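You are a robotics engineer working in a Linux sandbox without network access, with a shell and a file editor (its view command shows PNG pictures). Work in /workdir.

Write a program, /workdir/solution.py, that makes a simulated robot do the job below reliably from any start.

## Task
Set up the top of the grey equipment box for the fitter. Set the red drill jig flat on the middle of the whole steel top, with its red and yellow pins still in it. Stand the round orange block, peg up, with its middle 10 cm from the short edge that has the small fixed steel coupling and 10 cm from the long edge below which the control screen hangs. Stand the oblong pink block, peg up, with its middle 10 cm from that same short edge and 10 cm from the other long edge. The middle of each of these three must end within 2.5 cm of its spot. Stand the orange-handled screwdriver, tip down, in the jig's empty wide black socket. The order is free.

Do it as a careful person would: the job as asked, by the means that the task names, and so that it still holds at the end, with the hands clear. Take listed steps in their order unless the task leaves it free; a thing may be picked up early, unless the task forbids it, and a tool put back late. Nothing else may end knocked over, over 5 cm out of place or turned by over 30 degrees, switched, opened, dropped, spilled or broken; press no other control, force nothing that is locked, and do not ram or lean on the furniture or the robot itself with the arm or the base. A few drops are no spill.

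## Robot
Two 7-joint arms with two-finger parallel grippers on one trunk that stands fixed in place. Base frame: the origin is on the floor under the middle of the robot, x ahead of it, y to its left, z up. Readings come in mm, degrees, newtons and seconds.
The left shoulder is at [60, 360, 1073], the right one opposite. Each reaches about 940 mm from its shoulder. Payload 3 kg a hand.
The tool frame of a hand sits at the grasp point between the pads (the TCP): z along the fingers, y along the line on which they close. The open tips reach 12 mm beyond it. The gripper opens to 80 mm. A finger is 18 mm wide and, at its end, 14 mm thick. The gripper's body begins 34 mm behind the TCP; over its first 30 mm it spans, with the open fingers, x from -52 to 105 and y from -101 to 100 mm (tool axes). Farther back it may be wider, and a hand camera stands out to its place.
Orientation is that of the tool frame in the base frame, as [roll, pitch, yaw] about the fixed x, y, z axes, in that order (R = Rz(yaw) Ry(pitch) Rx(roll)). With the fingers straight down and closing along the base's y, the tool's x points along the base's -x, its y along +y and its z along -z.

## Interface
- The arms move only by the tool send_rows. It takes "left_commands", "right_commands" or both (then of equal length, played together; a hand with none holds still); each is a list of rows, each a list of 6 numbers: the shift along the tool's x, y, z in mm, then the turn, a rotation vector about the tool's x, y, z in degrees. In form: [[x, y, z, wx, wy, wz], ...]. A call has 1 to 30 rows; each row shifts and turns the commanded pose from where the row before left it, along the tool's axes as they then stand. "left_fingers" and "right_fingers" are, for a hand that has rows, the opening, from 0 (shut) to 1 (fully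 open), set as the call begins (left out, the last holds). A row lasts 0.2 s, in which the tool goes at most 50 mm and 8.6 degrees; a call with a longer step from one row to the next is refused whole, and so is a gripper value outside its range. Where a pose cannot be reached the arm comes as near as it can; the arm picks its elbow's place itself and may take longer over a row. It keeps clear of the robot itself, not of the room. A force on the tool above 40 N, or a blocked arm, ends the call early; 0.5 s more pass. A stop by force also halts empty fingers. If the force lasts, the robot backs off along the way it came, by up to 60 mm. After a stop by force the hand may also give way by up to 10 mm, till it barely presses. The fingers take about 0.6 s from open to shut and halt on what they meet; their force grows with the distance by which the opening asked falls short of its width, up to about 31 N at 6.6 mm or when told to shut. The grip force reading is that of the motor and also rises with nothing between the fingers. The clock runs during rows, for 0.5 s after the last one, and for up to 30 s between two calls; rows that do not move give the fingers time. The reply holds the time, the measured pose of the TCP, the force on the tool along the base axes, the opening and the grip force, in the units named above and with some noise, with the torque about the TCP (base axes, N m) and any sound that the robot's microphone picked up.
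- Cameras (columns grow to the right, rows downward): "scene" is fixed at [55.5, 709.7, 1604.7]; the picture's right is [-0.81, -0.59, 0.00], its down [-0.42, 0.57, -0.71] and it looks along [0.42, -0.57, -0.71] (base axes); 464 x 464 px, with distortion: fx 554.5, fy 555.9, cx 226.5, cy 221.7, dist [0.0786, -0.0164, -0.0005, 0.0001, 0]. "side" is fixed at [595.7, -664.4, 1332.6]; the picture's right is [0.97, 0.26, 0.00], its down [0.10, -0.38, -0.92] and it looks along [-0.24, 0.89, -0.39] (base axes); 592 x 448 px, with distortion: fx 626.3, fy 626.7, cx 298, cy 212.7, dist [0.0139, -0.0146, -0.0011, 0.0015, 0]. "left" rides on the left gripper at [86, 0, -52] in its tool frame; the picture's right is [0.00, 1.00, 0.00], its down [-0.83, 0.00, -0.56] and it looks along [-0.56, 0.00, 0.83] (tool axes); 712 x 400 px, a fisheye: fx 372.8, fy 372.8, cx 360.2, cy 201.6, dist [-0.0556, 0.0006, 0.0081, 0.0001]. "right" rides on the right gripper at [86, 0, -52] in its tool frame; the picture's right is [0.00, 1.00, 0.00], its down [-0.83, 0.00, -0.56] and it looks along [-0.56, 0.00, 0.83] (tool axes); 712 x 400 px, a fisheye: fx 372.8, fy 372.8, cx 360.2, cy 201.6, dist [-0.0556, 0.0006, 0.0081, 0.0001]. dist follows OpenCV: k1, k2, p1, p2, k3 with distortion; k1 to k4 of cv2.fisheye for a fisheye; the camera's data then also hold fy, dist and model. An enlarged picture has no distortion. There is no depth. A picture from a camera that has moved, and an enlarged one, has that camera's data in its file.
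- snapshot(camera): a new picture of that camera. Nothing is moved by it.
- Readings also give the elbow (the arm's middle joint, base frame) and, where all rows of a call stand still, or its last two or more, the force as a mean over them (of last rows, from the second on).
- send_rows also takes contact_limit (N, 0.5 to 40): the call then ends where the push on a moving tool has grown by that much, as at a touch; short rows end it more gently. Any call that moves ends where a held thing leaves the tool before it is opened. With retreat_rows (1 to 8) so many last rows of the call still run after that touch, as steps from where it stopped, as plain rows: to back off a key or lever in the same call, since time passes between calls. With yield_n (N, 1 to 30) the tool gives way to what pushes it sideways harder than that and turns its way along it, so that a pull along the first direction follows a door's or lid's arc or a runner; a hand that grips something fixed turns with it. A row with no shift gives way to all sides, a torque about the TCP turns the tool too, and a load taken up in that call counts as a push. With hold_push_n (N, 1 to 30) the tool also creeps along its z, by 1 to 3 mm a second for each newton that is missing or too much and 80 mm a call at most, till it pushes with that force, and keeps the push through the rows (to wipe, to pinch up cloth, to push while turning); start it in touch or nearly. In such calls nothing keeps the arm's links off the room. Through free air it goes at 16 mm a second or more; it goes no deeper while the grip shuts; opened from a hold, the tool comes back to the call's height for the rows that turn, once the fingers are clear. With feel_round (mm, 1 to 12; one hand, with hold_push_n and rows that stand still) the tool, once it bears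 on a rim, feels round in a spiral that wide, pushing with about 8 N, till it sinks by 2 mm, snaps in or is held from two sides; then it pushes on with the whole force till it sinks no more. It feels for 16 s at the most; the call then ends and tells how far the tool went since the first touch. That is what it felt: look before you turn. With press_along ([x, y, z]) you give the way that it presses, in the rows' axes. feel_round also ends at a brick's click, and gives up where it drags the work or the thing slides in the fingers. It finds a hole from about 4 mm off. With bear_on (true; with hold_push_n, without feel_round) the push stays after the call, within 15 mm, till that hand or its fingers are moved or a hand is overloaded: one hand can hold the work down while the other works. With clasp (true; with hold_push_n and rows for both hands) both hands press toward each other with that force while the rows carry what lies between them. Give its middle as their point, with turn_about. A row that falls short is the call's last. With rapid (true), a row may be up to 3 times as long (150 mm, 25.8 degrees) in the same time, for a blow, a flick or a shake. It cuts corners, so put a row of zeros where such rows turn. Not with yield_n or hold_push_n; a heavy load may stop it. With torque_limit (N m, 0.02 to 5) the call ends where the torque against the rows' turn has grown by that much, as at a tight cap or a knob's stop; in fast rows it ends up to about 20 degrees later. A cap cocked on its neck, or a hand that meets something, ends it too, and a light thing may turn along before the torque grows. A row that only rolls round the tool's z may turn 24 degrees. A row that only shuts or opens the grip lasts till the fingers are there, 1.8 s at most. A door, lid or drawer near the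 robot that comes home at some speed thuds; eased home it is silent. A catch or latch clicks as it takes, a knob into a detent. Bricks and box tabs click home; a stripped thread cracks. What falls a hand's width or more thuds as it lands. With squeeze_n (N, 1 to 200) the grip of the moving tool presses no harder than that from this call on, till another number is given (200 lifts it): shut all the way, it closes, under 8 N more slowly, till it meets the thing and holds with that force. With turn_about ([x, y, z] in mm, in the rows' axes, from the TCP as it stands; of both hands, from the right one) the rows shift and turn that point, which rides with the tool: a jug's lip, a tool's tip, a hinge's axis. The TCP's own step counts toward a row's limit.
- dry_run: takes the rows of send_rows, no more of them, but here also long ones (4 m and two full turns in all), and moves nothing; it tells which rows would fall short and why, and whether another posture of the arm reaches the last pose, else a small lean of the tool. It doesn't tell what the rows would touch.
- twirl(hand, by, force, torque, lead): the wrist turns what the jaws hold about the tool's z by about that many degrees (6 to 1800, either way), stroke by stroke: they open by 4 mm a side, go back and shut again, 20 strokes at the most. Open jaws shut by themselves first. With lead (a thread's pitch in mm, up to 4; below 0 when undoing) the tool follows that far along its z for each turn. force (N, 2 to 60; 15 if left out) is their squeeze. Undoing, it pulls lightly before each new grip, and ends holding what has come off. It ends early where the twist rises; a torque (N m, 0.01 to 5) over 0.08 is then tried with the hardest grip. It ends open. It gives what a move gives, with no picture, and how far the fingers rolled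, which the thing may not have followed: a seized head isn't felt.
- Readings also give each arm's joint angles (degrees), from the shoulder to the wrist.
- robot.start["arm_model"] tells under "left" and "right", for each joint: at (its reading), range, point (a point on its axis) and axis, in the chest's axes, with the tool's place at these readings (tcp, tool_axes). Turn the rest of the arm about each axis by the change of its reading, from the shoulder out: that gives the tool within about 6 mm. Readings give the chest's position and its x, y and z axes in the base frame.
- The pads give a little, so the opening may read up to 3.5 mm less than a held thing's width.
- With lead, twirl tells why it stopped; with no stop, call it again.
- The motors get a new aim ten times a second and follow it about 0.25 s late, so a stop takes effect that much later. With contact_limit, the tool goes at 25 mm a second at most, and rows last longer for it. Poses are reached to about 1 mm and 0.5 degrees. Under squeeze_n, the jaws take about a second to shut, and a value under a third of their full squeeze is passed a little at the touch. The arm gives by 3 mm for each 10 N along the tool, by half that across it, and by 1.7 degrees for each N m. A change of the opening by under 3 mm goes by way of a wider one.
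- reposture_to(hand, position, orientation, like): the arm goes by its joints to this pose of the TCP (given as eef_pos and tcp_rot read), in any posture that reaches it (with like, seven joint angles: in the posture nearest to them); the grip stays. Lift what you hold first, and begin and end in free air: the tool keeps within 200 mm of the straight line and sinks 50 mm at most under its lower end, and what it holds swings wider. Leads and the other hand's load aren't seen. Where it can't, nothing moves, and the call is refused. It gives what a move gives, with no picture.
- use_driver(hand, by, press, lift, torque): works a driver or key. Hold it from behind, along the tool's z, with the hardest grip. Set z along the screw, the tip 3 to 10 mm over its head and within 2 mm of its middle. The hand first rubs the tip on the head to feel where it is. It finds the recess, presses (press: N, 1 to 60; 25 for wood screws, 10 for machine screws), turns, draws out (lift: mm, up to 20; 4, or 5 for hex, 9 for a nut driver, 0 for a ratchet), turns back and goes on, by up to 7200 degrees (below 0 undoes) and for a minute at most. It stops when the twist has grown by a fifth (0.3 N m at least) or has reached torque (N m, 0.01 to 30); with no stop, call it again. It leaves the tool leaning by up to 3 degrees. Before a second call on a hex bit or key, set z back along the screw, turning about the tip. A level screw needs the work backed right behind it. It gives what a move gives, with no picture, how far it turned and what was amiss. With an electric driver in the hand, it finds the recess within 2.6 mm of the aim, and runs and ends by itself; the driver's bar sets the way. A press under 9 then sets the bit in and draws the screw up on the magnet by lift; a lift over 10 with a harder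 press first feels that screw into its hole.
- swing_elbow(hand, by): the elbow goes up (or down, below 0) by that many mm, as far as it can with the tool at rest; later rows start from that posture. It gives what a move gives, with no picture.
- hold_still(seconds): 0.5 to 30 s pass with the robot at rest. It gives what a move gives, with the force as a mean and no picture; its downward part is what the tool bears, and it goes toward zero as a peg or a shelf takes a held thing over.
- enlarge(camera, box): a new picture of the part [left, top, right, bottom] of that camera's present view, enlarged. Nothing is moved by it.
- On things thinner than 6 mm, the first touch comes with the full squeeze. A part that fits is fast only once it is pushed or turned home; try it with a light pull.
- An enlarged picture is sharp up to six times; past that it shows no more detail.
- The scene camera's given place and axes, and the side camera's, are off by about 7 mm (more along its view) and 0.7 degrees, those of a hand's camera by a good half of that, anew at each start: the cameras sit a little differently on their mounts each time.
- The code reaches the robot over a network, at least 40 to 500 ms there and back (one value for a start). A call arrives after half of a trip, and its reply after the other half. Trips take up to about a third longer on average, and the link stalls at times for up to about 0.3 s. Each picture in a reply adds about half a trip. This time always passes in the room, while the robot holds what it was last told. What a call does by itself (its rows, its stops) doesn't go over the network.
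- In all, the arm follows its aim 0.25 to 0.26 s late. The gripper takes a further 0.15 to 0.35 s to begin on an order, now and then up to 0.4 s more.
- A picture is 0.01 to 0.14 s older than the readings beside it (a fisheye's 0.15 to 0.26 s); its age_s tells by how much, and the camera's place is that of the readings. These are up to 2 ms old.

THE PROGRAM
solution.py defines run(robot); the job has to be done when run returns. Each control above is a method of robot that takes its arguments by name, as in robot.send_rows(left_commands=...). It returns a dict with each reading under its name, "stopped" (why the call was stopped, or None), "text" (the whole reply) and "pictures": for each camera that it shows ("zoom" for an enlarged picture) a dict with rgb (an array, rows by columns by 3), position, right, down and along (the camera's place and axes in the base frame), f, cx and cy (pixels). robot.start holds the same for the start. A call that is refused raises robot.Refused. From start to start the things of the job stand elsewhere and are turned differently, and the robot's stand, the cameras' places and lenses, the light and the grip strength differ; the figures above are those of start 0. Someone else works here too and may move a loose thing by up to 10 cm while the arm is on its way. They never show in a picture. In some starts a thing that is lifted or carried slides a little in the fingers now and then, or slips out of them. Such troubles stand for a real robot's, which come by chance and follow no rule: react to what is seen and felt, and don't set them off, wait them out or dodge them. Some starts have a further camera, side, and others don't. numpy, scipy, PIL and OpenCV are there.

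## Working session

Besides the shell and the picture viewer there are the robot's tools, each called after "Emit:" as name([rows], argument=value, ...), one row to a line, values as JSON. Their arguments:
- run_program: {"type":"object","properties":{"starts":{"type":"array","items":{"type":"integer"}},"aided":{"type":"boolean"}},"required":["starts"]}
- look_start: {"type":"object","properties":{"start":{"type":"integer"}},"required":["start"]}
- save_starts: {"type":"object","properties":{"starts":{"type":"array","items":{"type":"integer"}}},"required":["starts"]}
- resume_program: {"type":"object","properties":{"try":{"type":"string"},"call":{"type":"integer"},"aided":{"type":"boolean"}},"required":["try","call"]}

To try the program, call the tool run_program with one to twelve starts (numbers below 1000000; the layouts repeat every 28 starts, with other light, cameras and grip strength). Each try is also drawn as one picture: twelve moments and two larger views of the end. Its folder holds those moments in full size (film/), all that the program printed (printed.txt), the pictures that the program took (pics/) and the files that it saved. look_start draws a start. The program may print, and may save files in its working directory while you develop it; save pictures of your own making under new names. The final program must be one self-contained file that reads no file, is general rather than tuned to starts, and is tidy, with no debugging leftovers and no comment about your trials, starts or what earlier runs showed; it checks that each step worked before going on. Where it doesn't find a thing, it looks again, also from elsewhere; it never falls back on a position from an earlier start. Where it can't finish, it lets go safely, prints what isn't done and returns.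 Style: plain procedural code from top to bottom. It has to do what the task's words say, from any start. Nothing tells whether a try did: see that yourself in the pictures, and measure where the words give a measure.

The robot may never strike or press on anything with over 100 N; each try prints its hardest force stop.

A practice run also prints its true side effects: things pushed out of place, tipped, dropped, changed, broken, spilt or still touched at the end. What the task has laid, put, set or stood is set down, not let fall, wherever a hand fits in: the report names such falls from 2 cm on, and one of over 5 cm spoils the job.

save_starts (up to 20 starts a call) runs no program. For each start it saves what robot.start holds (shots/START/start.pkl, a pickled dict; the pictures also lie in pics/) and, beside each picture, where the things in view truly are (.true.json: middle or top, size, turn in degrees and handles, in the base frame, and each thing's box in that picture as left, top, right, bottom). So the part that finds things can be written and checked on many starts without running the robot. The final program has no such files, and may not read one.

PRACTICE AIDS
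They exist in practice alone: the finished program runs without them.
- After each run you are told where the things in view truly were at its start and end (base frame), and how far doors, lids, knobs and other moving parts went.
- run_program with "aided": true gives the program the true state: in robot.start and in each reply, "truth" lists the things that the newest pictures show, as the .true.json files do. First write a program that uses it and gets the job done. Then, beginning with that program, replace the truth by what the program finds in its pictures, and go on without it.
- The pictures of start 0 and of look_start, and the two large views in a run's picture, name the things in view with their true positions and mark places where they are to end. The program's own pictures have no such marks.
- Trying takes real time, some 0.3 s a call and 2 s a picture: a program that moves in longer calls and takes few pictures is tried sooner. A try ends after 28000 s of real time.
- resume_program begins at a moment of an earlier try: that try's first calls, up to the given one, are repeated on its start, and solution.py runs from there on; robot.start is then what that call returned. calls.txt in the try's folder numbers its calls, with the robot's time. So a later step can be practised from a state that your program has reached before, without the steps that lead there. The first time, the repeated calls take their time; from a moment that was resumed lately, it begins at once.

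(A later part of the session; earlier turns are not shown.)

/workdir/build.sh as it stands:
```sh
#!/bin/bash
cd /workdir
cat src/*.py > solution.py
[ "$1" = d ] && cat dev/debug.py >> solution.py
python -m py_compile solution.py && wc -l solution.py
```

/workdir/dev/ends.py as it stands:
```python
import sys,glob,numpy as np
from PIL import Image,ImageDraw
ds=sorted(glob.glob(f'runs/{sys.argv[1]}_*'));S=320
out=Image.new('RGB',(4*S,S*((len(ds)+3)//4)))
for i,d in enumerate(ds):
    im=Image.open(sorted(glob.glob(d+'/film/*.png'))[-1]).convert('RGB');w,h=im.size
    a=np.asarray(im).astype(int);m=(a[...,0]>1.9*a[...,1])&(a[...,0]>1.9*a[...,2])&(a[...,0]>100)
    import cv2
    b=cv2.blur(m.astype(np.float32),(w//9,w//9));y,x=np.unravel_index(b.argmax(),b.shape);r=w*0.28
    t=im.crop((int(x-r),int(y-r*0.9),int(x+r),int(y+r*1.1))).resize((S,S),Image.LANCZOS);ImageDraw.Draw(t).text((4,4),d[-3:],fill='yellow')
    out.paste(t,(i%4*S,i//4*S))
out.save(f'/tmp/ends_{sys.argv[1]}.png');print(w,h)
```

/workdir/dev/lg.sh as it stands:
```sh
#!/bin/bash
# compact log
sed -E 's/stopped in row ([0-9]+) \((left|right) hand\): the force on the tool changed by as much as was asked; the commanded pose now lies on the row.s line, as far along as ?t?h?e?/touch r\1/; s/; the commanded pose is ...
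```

```bash
cd /workdir && for s in 519 506 511; do echo == $s; dev/lg.sh 050_start$s 130 | sed -n '/PLAN driver.*az/,$p' | grep -v -E "look |plan_stand|fingers"; done
```

```text
== 519
[250s/234] PLAN driver right h90 t27 at[404.8 146.7 884.6] c21 az-10 lev27 camUP
[280s/251] reach True [0.6 2.2 0.1] [0.1 0.3 0.1]
[295s/278] tip [-147.7 -91.6 59.5] 0.19423903488635336
[295s/278] injected [-148.9 -91.9 65. ] 0.3237454475589413
[306s/293] tip [2.8 1.4 54.3] 0.6985873413501933
[306s/293] injected [1.2 0.6 59.8] 0.24110981497711964
[324s/304] stop right touch r8 [548.1 235.9 977. ] [0.8, 0.5, -0.2] [0.03, -0.06, 0.01] 29.8
[325s/315] tip [14.3 -2.4 -0. ] 5.2117239935422415
[325s/315] injected [0.1 -0.5 5.5] 0.10491308670732646
[334s/320] stop right touch r3 [550.5 236.3 984.1] [0.4, 0.4, 0.0] [-0.01, -0.03, 0.0] 29.8
[335s/331] tip [16.8 -1.7 7.3] 5.246340130091096
[335s/331] injected [2.6 -0.1 12.8] 0.15031213184537226
[346s/339] stop right touch r3 [549.2 238.7 984.1] [-0.5, 0.0, -0.7] [0.02, 0.0, 0.03] 29.8
[353s/345] stop right touch r9 [545.6 238. 977.1] [-0.8, -0.9, 0.5] [-0.03, 0.03, 0.01] 29.8
[353s/345] seat True
[365s/356] tip [-1.8 -0.1 -0.4] 2.171639431946451
[369s/359] END
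== 506
[224s/219] PLAN driver left h-90 t-27 at[403.3 3.4 883.8] c20 az-130 lev26 camDN
[245s/233] reach True [-0. 0.3 -0.5] [-0.2 0.1 -0.1]
[255s/252] tip [-150.7 -87.8 62. ] 1.2625396560013367
[255s/252] injected [-151.4 -90.6 67.5] 0.361554670582078
[261s/263] tip [0.1 1.5 53.1] 1.5609411892914984
[261s/263] injected [-0.7 -1.3 58.6] 0.26197798630001834
[273s/272] stop left touch r3 [557.1 96.9 982.2] [0.9, -0.9, 1.3] [0.02, -0.02, 0.03] 29.7
[274s/280] tip [1.3 4.4 7.1] 2.0340915020928496
[274s/280] injected [0.2 -0. 12.6] 0.15902105882528916
[281s/285] stop left touch r2 [560.3 96.8 982.4] [-0.5, 0.1, 0.1] [0.02, -0.02, 0.0] 29.7
[282s/292] tip [5.4 4.4 7.3] 1.7889027979539383
[282s/292] injected [3.7 0.1 12.8] 0.34010751048065085
[288s/297] stop left touch r3 [558.5 99.6 982.3] [-0.1, -0.2, 0.2] [-0.02, 0.0, 0.02] 29.7
[292s/302] stop left touch r3 [555.7 100.6 982.5] [1.2, 1.5, 1.3] [0.04, -0.08, 0.0] 29.7
[297s/307] stop left touch r3 [554.3 97.4 982.5] [-0.2, 0.4, 1.2] [0.05, 0.0, -0.01] 29.7
[302s/311] stop left touch r6 [555.7 94.7 975.5] [0.1, -0.8, -0.4] [-0.05, -0.04, -0.01] 29.7
[302s/311] seat True
[312s/323] tip [5.5 5.8 -0.1] 14.636200380129726
[316s/326] END
== 511
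[253s/237] PLAN driver right h90 t20 at[338.8 66.2 885.3] c24 az-10 lev20 camUP
[280s/253] reach True [-0.3 0. 0.2] [-0.3 0.2 -0.1]
[295s/280] tip [-152.4 -92.2 59. ] 0.46940860225720676
[295s/280] injected [-153.3 -91.5 64.5] 0.2113597887731195
[304s/293] tip [-0.6 -0.9 54.6] 0.49816853828027613
[304s/293] injected [-0.9 -1.1 60.1] 0.16869233768993352
[321s/303] stop right touch r8 [487.1 156.5 975.3] [-0.6, -0.6, 1.2] [0.0, 0.02, 0.02] 29.6
[322s/315] tip [2.1 2.8 -0.6] 2.016932299734442
[322s/315] injected [0.2 -0.4 4.9] 0.2627587032014541
[333s/322] stop right touch r4 [490.4 157.4 982.2] [-1.2, 0.0, -0.3] [0.0, 0.01, 0.0] 29.6
[334s/332] tip [5.1 3.7 6.2] 1.811387630588613
[334s/332] injected [4. 0. 11.6] 0.19708058036034481
[343s/338] stop right touch r4 [488.8 159.9 982.2] [0.2, -0.4, 0.4] [-0.01, -0.01, 0.03] 29.6
[349s/343] stop right touch r4 [486. 159.9 982.2] [-0.2, -0.2, 0.4] [-0.04, 0.0, -0.01] 29.6
[355s/348] stop right touch r4 [485.3 156.4 982.1] [0.9, 0.5, -0.6] [0.06, -0.06, -0.02] 29.6
[360s/353] stop right touch r3 [485. 154.7 982.2] [0.2, 0.3, -0.2] [-0.04, -0.05, -0.02] 29.6
[367s/358] stop right touch r9 [489.3 154.4 975.3] [-0.1, -0.2, 0.2] [-0.02, -0.03, -0.01] 29.6
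[367s/358] seat True
[379s/370] tip [2.3 -1.3 -0.5] 0.3315346829211538
[382s/373] END
```

```bash
cd /workdir && ./build.sh && cp solution.py /tmp/clean_v7.py
```

```text
1514 solution.py
```

Emit:
run_program(starts=[533,535,536,538,540,541,543,545,546,548,550,551])

```text
start 533: the program ran to its end; ended at 453 s after 266 calls; force stops 0; side effects: none; picture: runs/051_start533/film.png
truly, at the start (base frame, mm): drill jig middle [664.0, 393.0, 887.0], turned 0.0 degrees; equipment box top top [554.0, 293.0, 866.0], turned 0.0 degrees; round locating nest middle [380.0, 613.0, 907.0], turned 0.0 degrees; oblong locating nest middle [719.0, 618.0, 907.0], turned 1.0 degrees; torque driver middle [404.0, 343.0, 879.0], turned 0.0 degrees; jig's bush socket top [664.0, 458.0, 867.0], turned 0.0 degrees; coupling dust cap middle [550.0, 38.0, 909.0], turned 0.0 degrees; sealed kit pack middle [545.0, 608.0, 906.0], turned 1.0 degrees; red locating pin middle [664.0, 328.0, 919.0], turned 0.0 degrees; sealed kit pack middle [543.0, 608.0, 879.0], turned 0.0 degrees; emergency stop button middle [687.0, -24.0, 749.0], slid to 0.0 (shut 0.0, open 6.0); yellow locating pin middle [664.0, 393.0, 911.0], turned 0.0 degrees; antenna middle [553.0, -14.0, 700.0], turned to 0.0 degrees (shut 0.0, open 180.0); pendant power switch middle [311.0, 403.0, 795.0], turned to 90.0 degrees (shut 0.0, open 90.0)
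truly, at the end (base frame, mm): drill jig middle [553.0, 346.0, 887.0], turned 0.0 degrees; equipment box top top [554.0, 293.0, 866.0], turned 0.0 degrees; round locating nest middle [426.0, 100.0, 907.0], turned -2.0 degrees; oblong locating nest middle [680.0, 101.0, 907.0], turned 1.0 degrees; torque driver middle [553.0, 409.0, 951.0], turned -52.0 degrees; jig's bush socket top [553.0, 411.0, 867.0], turned 0.0 degrees; sealed kit pack middle [545.0, 608.0, 906.0], turned 1.0 degrees; sealed kit pack middle [543.0, 608.0, 879.0], turned 0.0 degrees; yellow locating pin middle [553.0, 346.0, 911.0], turned 0.0 degrees
truly, parts that move: emergency stop button slides from 0 (shut) to 6 (open) mm: 0 at the start, 0 to 0 on the way, 0 at the end; antenna turns from 0 (shut) to 180 (open) degrees: 0 at the start, 0 to 0 on the way, 0 at the end; pendant power switch turns from 0 (shut) to 90 (open) degrees: 90 at the start, 90 to 90 on the way, 90 at the end; pendant stop button slides from 0 (shut) to 5 (open) mm: 0 at the start, 0 to 0 on the way, 0 at the end; blue reset button slides from 0 (shut) to 3 (open) mm: -0 at the start, -0 to -0 on the way, -0 at the end; equipment box isolator turns from 0 (shut) to 90 (open) degrees: 90 at the start, 90 to 90 on the way, 90 at the end; equipment box door turns from 0 (shut) to 110 (open) degrees: 0 at the start, 0 to 0 on the way, 0 at the end
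Done: all four things are in their places.

start 535: the program ran to its end; ended at 383 s after 199 calls; force stops 0; side effects: none; picture: runs/051_start535/film.png
truly, at the start (base frame, mm): drill jig middle [614.0, 66.0, 887.0], turned 0.0 degrees; equipment box top top [504.0, -34.0, 866.0], turned 0.0 degrees; round locating nest middle [330.0, 286.0, 907.0], turned 0.0 degrees; oblong locating nest middle [669.0, 291.0, 907.0], turned 1.0 degrees; torque driver middle [354.0, 16.0, 879.0], turned 0.0 degrees; jig's bush socket top [614.0, 131.0, 867.0], turned 0.0 degrees; sealed kit pack middle [495.0, 281.0, 906.0], turned 1.0 degrees; red locating pin middle [614.0, 1.0, 919.0], turned 0.0 degrees; sealed kit pack middle [493.0, 281.0, 879.0], turned 0.0 degrees; coupling dust cap middle [500.0, -289.0, 909.0], turned 0.0 degrees; yellow locating pin middle [614.0, 66.0, 911.0], turned 0.0 degrees
truly, at the end (base frame, mm): drill jig middle [506.0, 19.0, 887.0], turned 0.0 degrees; equipment box top top [504.0, -34.0, 866.0], turned 0.0 degrees; round locating nest middle [381.0, -227.0, 907.0], turned 1.0 degrees; oblong locating nest middle [631.0, -228.0, 907.0], turned 2.0 degrees; torque driver middle [504.0, 80.0, 951.0], turned -38.0 degrees; jig's bush socket top [506.0, 84.0, 867.0], turned 0.0 degrees; coupling dust cap middle [500.0, -289.0, 909.0], turned 0.0 degrees; sealed kit pack middle [495.0, 281.0, 906.0], turned 1.0 degrees; sealed kit pack middle [493.0, 281.0, 879.0], turned 0.0 degrees
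truly, parts that move: pendant power switch turns from 0 (shut) to 90 (open) degrees: 90 at the start, 90 to 90 on the way, 90 at the end; pendant stop button slides from 0 (shut) to 5 (open) mm: 0 at the start, 0 to 0 on the way, 0 at the end; emergency stop button slides from 0 (shut) to 6 (open) mm: 0 at the start, 0 to 0 on the way, 0 at the end; antenna turns from 0 (shut) to 180 (open) degrees: 0 at the start, 0 to 0 on the way, 0 at the end; blue reset button slides from 0 (shut) to 3 (open) mm: -0 at the start, -0 to -0 on the way, -0 at the end
Done: all four things are in their places.

start 536: the program ran to its end; ended at 344 s after 199 calls; force stops 0; side effects: none; picture: runs/051_start536/film.png
truly, at the start (base frame, mm): drill jig middle [664.0, 394.0, 887.0], turned 0.0 degrees; equipment box top top [554.0, 294.0, 866.0], turned 0.0 degrees; round locating nest middle [380.0, 614.0, 907.0], turned 0.0 degrees; oblong locating nest middle [719.0, 619.0, 907.0], turned 1.0 degrees; torque driver middle [404.0, 344.0, 879.0], turned 0.0 degrees; jig's bush socket top [664.0, 459.0, 867.0], turned 0.0 degrees; coupling dust cap middle [550.0, 39.0, 909.0], turned 0.0 degrees; sealed kit pack middle [545.0, 609.0, 906.0], turned 1.0 degrees; sealed kit pack middle [543.0, 609.0, 879.0], turned 0.0 degrees; yellow locating pin middle [664.0, 394.0, 911.0], turned 0.0 degrees; red locating pin middle [664.0, 329.0, 919.0], turned 0.0 degrees; pendant power switch middle [311.0, 404.0, 795.0], turned to 90.0 degrees (shut 0.0, open 90.0); pendant stop button middle [311.0, 224.0, 803.0], slid to 0.0 (shut 0.0, open 5.0); emergency stop button middle [687.0, -23.0, 749.0], slid to 0.0 (shut 0.0, open 6.0)
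truly, at the end (base frame, mm): drill jig middle [553.0, 346.0, 887.0], turned 0.0 degrees; equipment box top top [554.0, 294.0, 866.0], turned 0.0 degrees; round locating nest middle [426.0, 100.0, 907.0], turned 3.0 degrees; oblong locating nest middle [681.0, 102.0, 907.0], turned 1.0 degrees; torque driver middle [551.0, 417.0, 951.0], turned -40.0 degrees; jig's bush socket top [553.0, 411.0, 867.0], turned 0.0 degrees; sealed kit pack middle [545.0, 609.0, 906.0], turned 1.0 degrees; sealed kit pack middle [543.0, 609.0, 879.0], turned 0.0 degrees; yellow locating pin middle [553.0, 346.0, 911.0], turned 0.0 degrees
truly, parts that move: pendant power switch turns from 0 (shut) to 90 (open) degrees: 90 at the start, 90 to 90 on the way, 90 at the end; pendant stop button slides from 0 (shut) to 5 (open) mm: 0 at the start, 0 to 0 on the way, 0 at the end; emergency stop button slides from 0 (shut) to 6 (open) mm: 0 at the start, 0 to 0 on the way, 0 at the end; equipment box isolator turns from 0 (shut) to 90 (open) degrees: 90 at the start, 90 to 90 on the way, 90 at the end; antenna turns from 0 (shut) to 180 (open) degrees: 0 at the start, 0 to 0 on the way, 0 at the end; blue reset button slides from 0 (shut) to 3 (open) mm: -0 at the start, -0 to -0 on the way, -0 at the end; equipment box door turns from 0 (shut) to 110 (open) degrees: 0 at the start, 0 to 0 on the way, 0 at the end
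Done: all four things are in their places.

start 538: the program ran to its end; ended at 305 s after 190 calls; force stops 0; side effects: none; picture: runs/051_start538/film.png
truly, at the start (base frame, mm): drill jig middle [664.0, 367.0, 887.0], turned 0.0 degrees; equipment box top top [554.0, 267.0, 866.0], turned 0.0 degrees; round locating nest middle [380.0, 587.0, 907.0], turned 0.0 degrees; oblong locating nest middle [719.0, 592.0, 907.0], turned 1.0 degrees; torque driver middle [404.0, 317.0, 879.0], turned 0.0 degrees; jig's bush socket top [664.0, 432.0, 867.0], turned 0.0 degrees; coupling dust cap middle [550.0, 12.0, 909.0], turned 0.0 degrees; sealed kit pack middle [545.0, 582.0, 906.0], turned 1.0 degrees; pendant power switch middle [311.0, 377.0, 795.0], turned to 90.0 degrees (shut 0.0, open 90.0); sealed kit pack middle [543.0, 582.0, 879.0], turned 0.0 degrees; red locating pin middle [664.0, 302.0, 919.0], turned 0.0 degrees; yellow locating pin middle [664.0, 367.0, 911.0], turned 0.0 degrees; pendant stop button middle [311.0, 197.0, 803.0], slid to 0.0 (shut 0.0, open 5.0)
truly, at the end (base frame, mm): drill jig middle [555.0, 320.0, 887.0], turned -1.0 degrees; equipment box top top [554.0, 267.0, 866.0], turned 0.0 degrees; round locating nest middle [430.0, 77.0, 907.0], turned 0.0 degrees; oblong locating nest middle [679.0, 75.0, 907.0], turned 1.0 degrees; torque driver middle [556.0, 390.0, 951.0], turned -38.0 degrees; jig's bush socket top [556.0, 385.0, 867.0], turned -1.0 degrees; sealed kit pack middle [545.0, 582.0, 906.0], turned 1.0 degrees; sealed kit pack middle [543.0, 582.0, 879.0], turned 0.0 degrees
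truly, parts that move: pendant power switch turns from 0 (shut) to 90 (open) degrees: 90 at the start, 90 to 90 on the way, 90 at the end; pendant stop button slides from 0 (shut) to 5 (open) mm: 0 at the start, 0 to 0 on the way, 0 at the end; equipment box isolator turns from 0 (shut) to 90 (open) degrees: 90 at the start, 90 to 90 on the way, 90 at the end; antenna turns from 0 (shut) to 180 (open) degrees: 0 at the start, 0 to 0 on the way, 0 at the end; emergency stop button slides from 0 (shut) to 6 (open) mm: 0 at the start, 0 to 0 on the way, 0 at the end; blue reset button slides from 0 (shut) to 3 (open) mm: -0 at the start, -0 to -0 on the way, -0 at the end; equipment box door turns from 0 (shut) to 110 (open) degrees: 0 at the start, 0 to 0 on the way, 0 at the end
Done: all four things are in their places.

start 540: the program ran to its end; ended at 262 s after 165 calls; force stops 0; side effects: none; picture: runs/051_start540/film.png
truly, at the start (base frame, mm): drill jig middle [714.0, 297.0, 887.0], turned 0.0 degrees; equipment box top top [604.0, 197.0, 866.0], turned 0.0 degrees; round locating nest middle [430.0, 517.0, 907.0], turned 0.0 degrees; oblong locating nest middle [769.0, 522.0, 907.0], turned 1.0 degrees; torque driver middle [454.0, 247.0, 879.0], turned 0.0 degrees; jig's bush socket top [714.0, 362.0, 867.0], turned 0.0 degrees; sealed kit pack middle [595.0, 512.0, 906.0], turned 1.0 degrees; sealed kit pack middle [593.0, 512.0, 879.0], turned 0.0 degrees; pendant stop button middle [361.0, 127.0, 803.0], slid to 0.0 (shut 0.0, open 5.0); coupling dust cap middle [600.0, -58.0, 909.0], turned 0.0 degrees; pendant power switch middle [361.0, 307.0, 795.0], turned to 90.0 degrees (shut 0.0, open 90.0); yellow locating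 pin middle [714.0, 297.0, 911.0], turned 0.0 degrees; red locating pin middle [714.0, 232.0, 919.0], turned 0.0 degrees
truly, at the end (base frame, mm): drill jig middle [605.0, 244.0, 887.0], turned 0.0 degrees; equipment box top top [604.0, 197.0, 866.0], turned 0.0 degrees; round locating nest middle [478.0, 0.0, 907.0], turned 0.0 degrees; oblong locating nest middle [726.0, 1.0, 907.0], turned 1.0 degrees; torque driver middle [608.0, 312.0, 951.0], turned 0.0 degrees; jig's bush socket top [605.0, 309.0, 867.0], turned 0.0 degrees; sealed kit pack middle [595.0, 512.0, 906.0], turned 1.0 degrees; sealed kit pack middle [593.0, 512.0, 879.0], turned 0.0 degrees
truly, parts that move: pendant stop button slides from 0 (shut) to 5 (open) mm: 0 at the start, 0 to 0 on the way, 0 at the end; pendant power switch turns from 0 (shut) to 90 (open) degrees: 90 at the start, 90 to 90 on the way, 90 at the end; emergency stop button slides from 0 (shut) to 6 (open) mm: 0 at the start, 0 to 0 on the way, 0 at the end; antenna turns from 0 (shut) to 180 (open) degrees: 0 at the start, 0 to 0 on the way, 0 at the end; blue reset button slides from 0 (shut) to 3 (open) mm: -0 at the start, -0 to -0 on the way, -0 at the end; equipment box door turns from 0 (shut) to 110 (open) degrees: 0 at the start, 0 to 0 on the way, 0 at the end
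Done: all four things are in their places.

start 541: the program ran to its end; ended at 331 s after 215 calls; force stops 0; side effects: none; picture: runs/051_start541/film.png
truly, at the start (base frame, mm): drill jig middle [714.0, 245.0, 887.0], turned 0.0 degrees; equipment box top top [604.0, 145.0, 866.0], turned 0.0 degrees; round locating nest middle [430.0, 465.0, 907.0], turned 0.0 degrees; oblong locating nest middle [769.0, 470.0, 907.0], turned 1.0 degrees; torque driver middle [454.0, 195.0, 879.0], turned 0.0 degrees; jig's bush socket top [714.0, 310.0, 867.0], turned 0.0 degrees; sealed kit pack middle [595.0, 460.0, 906.0], turned 1.0 degrees; sealed kit pack middle [593.0, 460.0, 879.0], turned 0.0 degrees; coupling dust cap middle [600.0, -110.0, 909.0], turned 0.0 degrees; pendant power switch middle [361.0, 255.0, 795.0], turned to 90.0 degrees (shut 0.0, open 90.0); pendant stop button middle [361.0, 75.0, 803.0], slid to 0.0 (shut 0.0, open 5.0); yellow locating pin middle [714.0, 245.0, 911.0], turned 0.0 degrees
truly, at the end (base frame, mm): drill jig middle [604.0, 195.0, 887.0], turned 0.0 degrees; equipment box top top [604.0, 145.0, 866.0], turned 0.0 degrees; round locating nest middle [476.0, -48.0, 907.0], turned 0.0 degrees; oblong locating nest middle [730.0, -50.0, 907.0], turned 1.0 degrees; torque driver middle [598.0, 263.0, 951.0], turned -3.0 degrees; jig's bush socket top [604.0, 260.0, 867.0], turned 0.0 degrees; sealed kit pack middle [595.0, 460.0, 906.0], turned 1.0 degrees; sealed kit pack middle [593.0, 460.0, 879.0], turned 0.0 degrees
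truly, parts that move: pendant power switch turns from 0 (shut) to 90 (open) degrees: 90 at the start, 90 to 90 on the way, 90 at the end; pendant stop button slides from 0 (shut) to 5 (open) mm: 0 at the start, 0 to 0 on the way, 0 at the end; equipment box isolator turns from 0 (shut) to 90 (open) degrees: 90 at the start, 90 to 90 on the way, 90 at the end; emergency stop button slides from 0 (shut) to 6 (open) mm: 0 at the start, 0 to 0 on the way, 0 at the end; antenna turns from 0 (shut) to 180 (open) degrees: 0 at the start, 0 to 0 on the way, 0 at the end; blue reset button slides from 0 (shut) to 3 (open) mm: -0 at the start, -0 to -0 on the way, -0 at the end; equipment box door turns from 0 (shut) to 110 (open) degrees: 0 at the start, 0 to 0 on the way, 0 at the end
Done: all four things are in their places.

start 543: the program ran to its end; ended at 378 s after 252 calls; force stops 0; side effects: none; picture: runs/051_start543/film.png
truly, at the start (base frame, mm): drill jig middle [588.0, 140.0, 887.0], turned 0.0 degrees; equipment box top top [478.0, 40.0, 866.0], turned 0.0 degrees; round locating nest middle [304.0, 360.0, 907.0], turned 0.0 degrees; oblong locating nest middle [643.0, 365.0, 907.0], turned 1.0 degrees; torque driver middle [328.0, 90.0, 879.0], turned 0.0 degrees; jig's bush socket top [588.0, 205.0, 867.0], turned 0.0 degrees; sealed kit pack middle [469.0, 355.0, 906.0], turned 1.0 degrees; sealed kit pack middle [467.0, 355.0, 879.0], turned 0.0 degrees; red locating pin middle [588.0, 75.0, 919.0], turned 0.0 degrees; coupling dust cap middle [474.0, -215.0, 909.0], turned 0.0 degrees; yellow locating pin middle [588.0, 140.0, 911.0], turned 0.0 degrees
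truly, at the end (base frame, mm): drill jig middle [480.0, 89.0, 887.0], turned 0.0 degrees; equipment box top top [478.0, 40.0, 866.0], turned 0.0 degrees; round locating nest middle [353.0, -154.0, 907.0], turned -3.0 degrees; oblong locating nest middle [607.0, -154.0, 907.0], turned 2.0 degrees; torque driver middle [480.0, 155.0, 951.0], turned 80.0 degrees; jig's bush socket top [480.0, 154.0, 867.0], turned 0.0 degrees; coupling dust cap middle [474.0, -215.0, 909.0], turned 0.0 degrees; sealed kit pack middle [469.0, 355.0, 906.0], turned 1.0 degrees; sealed kit pack middle [467.0, 355.0, 879.0], turned 0.0 degrees
truly, parts that move: pendant power switch turns from 0 (shut) to 90 (open) degrees: 90 at the start, 90 to 90 on the way, 90 at the end; pendant stop button slides from 0 (shut) to 5 (open) mm: 0 at the start, 0 to 0 on the way, 0 at the end; emergency stop button slides from 0 (shut) to 6 (open) mm: 0 at the start, 0 to 0 on the way, 0 at the end; equipment box isolator turns from 0 (shut) to 90 (open) degrees: 90 at the start, 90 to 90 on the way, 90 at the end; antenna turns from 0 (shut) to 180 (open) degrees: 0 at the start, 0 to 0 on the way, 0 at the end; equipment box door turns from 0 (shut) to 110 (open) degrees: 0 at the start, 0 to 0 on the way, 0 at the end
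Done: all four things are in their places.

start 545: the program ran to its end; ended at 289 s after 168 calls; force stops 0; side effects: none; picture: runs/051_start545/film.png
truly, at the start (base frame, mm): drill jig middle [664.0, 186.0, 887.0], turned 0.0 degrees; equipment box top top [554.0, 86.0, 866.0], turned 0.0 degrees; round locating nest middle [380.0, 406.0, 907.0], turned 0.0 degrees; oblong locating nest middle [719.0, 411.0, 907.0], turned 1.0 degrees; torque driver middle [404.0, 136.0, 879.0], turned 0.0 degrees; jig's bush socket top [664.0, 251.0, 867.0], turned 0.0 degrees; sealed kit pack middle [545.0, 401.0, 906.0], turned 1.0 degrees; coupling dust cap middle [550.0, -169.0, 909.0], turned 0.0 degrees; red locating pin middle [664.0, 121.0, 919.0], turned 0.0 degrees; sealed kit pack middle [543.0, 401.0, 879.0], turned 0.0 degrees; yellow locating pin middle [664.0, 186.0, 911.0], turned 0.0 degrees
truly, at the end (base frame, mm): drill jig middle [556.0, 135.0, 887.0], turned 0.0 degrees; equipment box top top [554.0, 86.0, 866.0], turned 0.0 degrees; round locating nest middle [428.0, -109.0, 907.0], turned 0.0 degrees; oblong locating nest middle [680.0, -108.0, 907.0], turned 1.0 degrees; torque driver middle [553.0, 206.0, 951.0], turned 69.0 degrees; jig's bush socket top [556.0, 200.0, 867.0], turned 0.0 degrees; sealed kit pack middle [545.0, 401.0, 906.0], turned 1.0 degrees; coupling dust cap middle [550.0, -169.0, 909.0], turned 0.0 degrees; sealed kit pack middle [543.0, 401.0, 879.0], turned 0.0 degrees
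truly, parts that move: pendant power switch turns from 0 (shut) to 90 (open) degrees: 90 at the start, 90 to 90 on the way, 90 at the end; pendant stop button slides from 0 (shut) to 5 (open) mm: 0 at the start, 0 to 0 on the way, 0 at the end; antenna turns from 0 (shut) to 180 (open) degrees: 0 at the start, 0 to 0 on the way, 0 at the end; emergency stop button slides from 0 (shut) to 6 (open) mm: 0 at the start, 0 to 0 on the way, 0 at the end; blue reset button slides from 0 (shut) to 3 (open) mm: -0 at the start, -0 to -0 on the way, -0 at the end; equipment box door turns from 0 (shut) to 110 (open) degrees: 0 at the start, 0 to 0 on the way, 0 at the end
Done: all four things are in their places.

start 546: the program ran to its end; ended at 325 s after 179 calls; force stops 0; side effects: none; picture: runs/051_start546/film.png
truly, at the start (base frame, mm): drill jig middle [649.0, 140.0, 887.0], turned 0.0 degrees; equipment box top top [539.0, 40.0, 866.0], turned 0.0 degrees; round locating nest middle [365.0, 360.0, 907.0], turned 0.0 degrees; oblong locating nest middle [704.0, 365.0, 907.0], turned 1.0 degrees; torque driver middle [389.0, 90.0, 879.0], turned 0.0 degrees; jig's bush socket top [649.0, 205.0, 867.0], turned 0.0 degrees; sealed kit pack middle [530.0, 355.0, 906.0], turned 1.0 degrees; sealed kit pack middle [528.0, 355.0, 879.0], turned 0.0 degrees; coupling dust cap middle [535.0, -215.0, 909.0], turned 0.0 degrees; yellow locating pin middle [649.0, 140.0, 911.0], turned 0.0 degrees; red locating pin middle [649.0, 75.0, 919.0], turned 0.0 degrees
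truly, at the end (base frame, mm): drill jig middle [540.0, 92.0, 887.0], turned 0.0 degrees; equipment box top top [539.0, 40.0, 866.0], turned 0.0 degrees; round locating nest middle [410.0, -154.0, 907.0], turned -4.0 degrees; oblong locating nest middle [666.0, -154.0, 907.0], turned 2.0 degrees; torque driver middle [549.0, 150.0, 949.0], turned 73.0 degrees; jig's bush socket top [540.0, 157.0, 867.0], turned 0.0 degrees; coupling dust cap middle [535.0, -215.0, 909.0], turned 0.0 degrees; sealed kit pack middle [530.0, 355.0, 906.0], turned 1.0 degrees; sealed kit pack middle [528.0, 355.0, 879.0], turned 0.0 degrees
truly, parts that move: pendant power switch turns from 0 (shut) to 90 (open) degrees: 90 at the start, 90 to 90 on the way, 90 at the end; pendant stop button slides from 0 (shut) to 5 (open) mm: 0 at the start, 0 to 0 on the way, 0 at the end; equipment box isolator turns from 0 (shut) to 90 (open) degrees: 90 at the start, 90 to 90 on the way, 90 at the end; equipment box door turns from 0 (shut) to 110 (open) degrees: 0 at the start, 0 to 0 on the way, 0 at the end; antenna turns from 0 (shut) to 180 (open) degrees: 0 at the start, 0 to 0 on the way, 0 at the end; emergency stop button slides from 0 (shut) to 6 (open) mm: 0 at the start, 0 to 0 on the way, 0 at the end; blue reset button slides from 0 (shut) to 3 (open) mm: -0 at the start, -0 to -0 on the way, -0 at the end
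Done: all four things are in their places.

start 548: the program ran to its end; ended at 379 s after 222 calls; force stops 0; side effects: none; picture: runs/051_start548/film.png
truly, at the start (base frame, mm): drill jig middle [714.0, 276.0, 887.0], turned 0.0 degrees; equipment box top top [604.0, 176.0, 866.0], turned 0.0 degrees; round locating nest middle [430.0, 496.0, 907.0], turned 0.0 degrees; oblong locating nest middle [769.0, 501.0, 907.0], turned 1.0 degrees; torque driver middle [454.0, 226.0, 879.0], turned 0.0 degrees; jig's bush socket top [714.0, 341.0, 867.0], turned 0.0 degrees; coupling dust cap middle [600.0, -79.0, 909.0], turned 0.0 degrees; pendant power switch middle [361.0, 286.0, 795.0], turned to 90.0 degrees (shut 0.0, open 90.0); sealed kit pack middle [595.0, 491.0, 906.0], turned 1.0 degrees; sealed kit pack middle [593.0, 491.0, 879.0], turned 0.0 degrees; red locating pin middle [714.0, 211.0, 919.0], turned 0.0 degrees; pendant stop button middle [361.0, 106.0, 803.0], slid to 0.0 (shut 0.0, open 5.0); yellow locating pin middle [714.0, 276.0, 911.0], turned 0.0 degrees
truly, at the end (base frame, mm): drill jig middle [604.0, 227.0, 887.0], turned 0.0 degrees; equipment box top top [604.0, 176.0, 866.0], turned 0.0 degrees; round locating nest middle [478.0, -18.0, 907.0], turned 0.0 degrees; oblong locating nest middle [729.0, -18.0, 907.0], turned 0.0 degrees; torque driver middle [608.0, 289.0, 951.0], turned 118.0 degrees; jig's bush socket top [604.0, 292.0, 867.0], turned 0.0 degrees; sealed kit pack middle [595.0, 491.0, 906.0], turned 1.0 degrees; sealed kit pack middle [593.0, 491.0, 879.0], turned 0.0 degrees
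truly, parts that move: pendant power switch turns from 0 (shut) to 90 (open) degrees: 90 at the start, 90 to 90 on the way, 90 at the end; pendant stop button slides from 0 (shut) to 5 (open) mm: 0 at the start, 0 to 0 on the way, 0 at the end; equipment box isolator turns from 0 (shut) to 90 (open) degrees: 90 at the start, 90 to 90 on the way, 90 at the end; emergency stop button slides from 0 (shut) to 6 (open) mm: 0 at the start, 0 to 0 on the way, 0 at the end; antenna turns from 0 (shut) to 180 (open) degrees: 0 at the start, 0 to 0 on the way, 0 at the end; blue reset button slides from 0 (shut) to 3 (open) mm: -0 at the start, -0 to -0 on the way, -0 at the end; equipment box door turns from 0 (shut) to 110 (open) degrees: 0 at the start, 0 to 0 on the way, 0 at the end
Done: all four things are in their places.

start 550: the program ran to its end; ended at 416 s after 240 calls; force stops 0; side effects: none; picture: runs/051_start550/film.png
truly, at the start (base frame, mm): drill jig middle [799.0, 140.0, 887.0], turned 0.0 degrees; equipment box top top [689.0, 40.0, 866.0], turned 0.0 degrees; round locating nest middle [515.0, 360.0, 907.0], turned 0.0 degrees; oblong locating nest middle [854.0, 365.0, 907.0], turned 1.0 degrees; torque driver middle [539.0, 90.0, 879.0], turned 0.0 degrees; jig's bush socket top [799.0, 205.0, 867.0], turned 0.0 degrees; coupling dust cap middle [685.0, -215.0, 909.0], turned 0.0 degrees; sealed kit pack middle [680.0, 355.0, 906.0], turned 1.0 degrees; pendant stop button middle [446.0, -30.0, 803.0], slid to 0.0 (shut 0.0, open 5.0); red locating pin middle [799.0, 75.0, 919.0], turned 0.0 degrees; sealed kit pack middle [678.0, 355.0, 879.0], turned 0.0 degrees; pendant power switch middle [446.0, 150.0,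 795.0], turned to 90.0 degrees (shut 0.0, open 90.0); yellow locating pin middle [799.0, 140.0, 911.0], turned 0.0 degrees
truly, at the end (base frame, mm): drill jig middle [691.0, 93.0, 887.0], turned 0.0 degrees; equipment box top top [689.0, 40.0, 866.0], turned 0.0 degrees; round locating nest middle [564.0, -152.0, 907.0], turned 0.0 degrees; oblong locating nest middle [814.0, -153.0, 907.0], turned 1.0 degrees; torque driver middle [692.0, 158.0, 951.0], turned 1.0 degrees; jig's bush socket top [691.0, 158.0, 867.0], turned 0.0 degrees
truly, parts that move: pendant stop button slides from 0 (shut) to 5 (open) mm: 0 at the start, 0 to 0 on the way, 0 at the end; pendant power switch turns from 0 (shut) to 90 (open) degrees: 90 at the start, 90 to 90 on the way, 90 at the end; antenna turns from 0 (shut) to 180 (open) degrees: 0 at the start, 0 to 0 on the way, 0 at the end; emergency stop button slides from 0 (shut) to 6 (open) mm: 0 at the start, 0 to 0 on the way, 0 at the end; blue reset button slides from 0 (shut) to 3 (open) mm: -0 at the start, -0 to -0 on the way, -0 at the end; equipment box isolator turns from 0 (shut) to 90 (open) degrees: 90 at the start, 90 to 90 on the way, 90 at the end; equipment box door turns from 0 (shut) to 110 (open) degrees: 0 at the start, 0 to 0 on the way, 0 at the end
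Done: all four things are in their places.

start 551: the program ran to its end; ended at 286 s after 180 calls; force stops 0; side effects: none; picture: runs/051_start551/film.png
truly, at the start (base frame, mm): drill jig middle [714.0, 287.0, 887.0], turned 0.0 degrees; equipment box top top [604.0, 187.0, 866.0], turned 0.0 degrees; round locating nest middle [430.0, 507.0, 907.0], turned 0.0 degrees; oblong locating nest middle [769.0, 512.0, 907.0], turned 1.0 degrees; torque driver middle [454.0, 237.0, 879.0], turned 0.0 degrees; jig's bush socket top [714.0, 352.0, 867.0], turned 0.0 degrees; coupling dust cap middle [600.0, -68.0, 909.0], turned 0.0 degrees; sealed kit pack middle [595.0, 502.0, 906.0], turned 1.0 degrees; red locating pin middle [714.0, 222.0, 919.0], turned 0.0 degrees; sealed kit pack middle [593.0, 502.0, 879.0], turned 0.0 degrees; yellow locating pin middle [714.0, 287.0, 911.0], turned 0.0 degrees; emergency stop button middle [737.0, -130.0, 749.0], slid to 0.0 (shut 0.0, open 6.0); pendant stop button middle [361.0, 117.0, 803.0], slid to 0.0 (shut 0.0, open 5.0); antenna middle [603.0, -120.0, 700.0], turned to 0.0 degrees (shut 0.0, open 180.0); pendant power switch middle [361.0, 297.0, 795.0], turned to 90.0 degrees (shut 0.0, open 90.0)
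truly, at the end (base frame, mm): drill jig middle [603.0, 239.0, 887.0], turned 0.0 degrees; equipment box top top [604.0, 187.0, 866.0], turned 0.0 degrees; round locating nest middle [479.0, -4.0, 907.0], turned 0.0 degrees; oblong locating nest middle [729.0, -3.0, 907.0], turned 1.0 degrees; torque driver middle [598.0, 302.0, 951.0], turned 0.0 degrees; jig's bush socket top [603.0, 304.0, 867.0], turned 0.0 degrees; sealed kit pack middle [595.0, 502.0, 906.0], turned 1.0 degrees; sealed kit pack middle [593.0, 502.0, 879.0], turned 0.0 degrees
truly, parts that move: emergency stop button slides from 0 (shut) to 6 (open) mm: 0 at the start, 0 to 0 on the way, 0 at the end; pendant stop button slides from 0 (shut) to 5 (open) mm: 0 at the start, 0 to 0 on the way, 0 at the end; antenna turns from 0 (shut) to 180 (open) degrees: 0 at the start, 0 to 0 on the way, 0 at the end; pendant power switch turns from 0 (shut) to 90 (open) degrees: 90 at the start, 90 to 90 on the way, 90 at the end; blue reset button slides from 0 (shut) to 3 (open) mm: -0 at the start, -0 to -0 on the way, -0 at the end; equipment box door turns from 0 (shut) to 110 (open) degrees: 0 at the start, 0 to 0 on the way, 0 at the end
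Done: all four things are in their places.
```

```bash
cd /workdir && python dev/ends.py 051
```

```text
640 400
```

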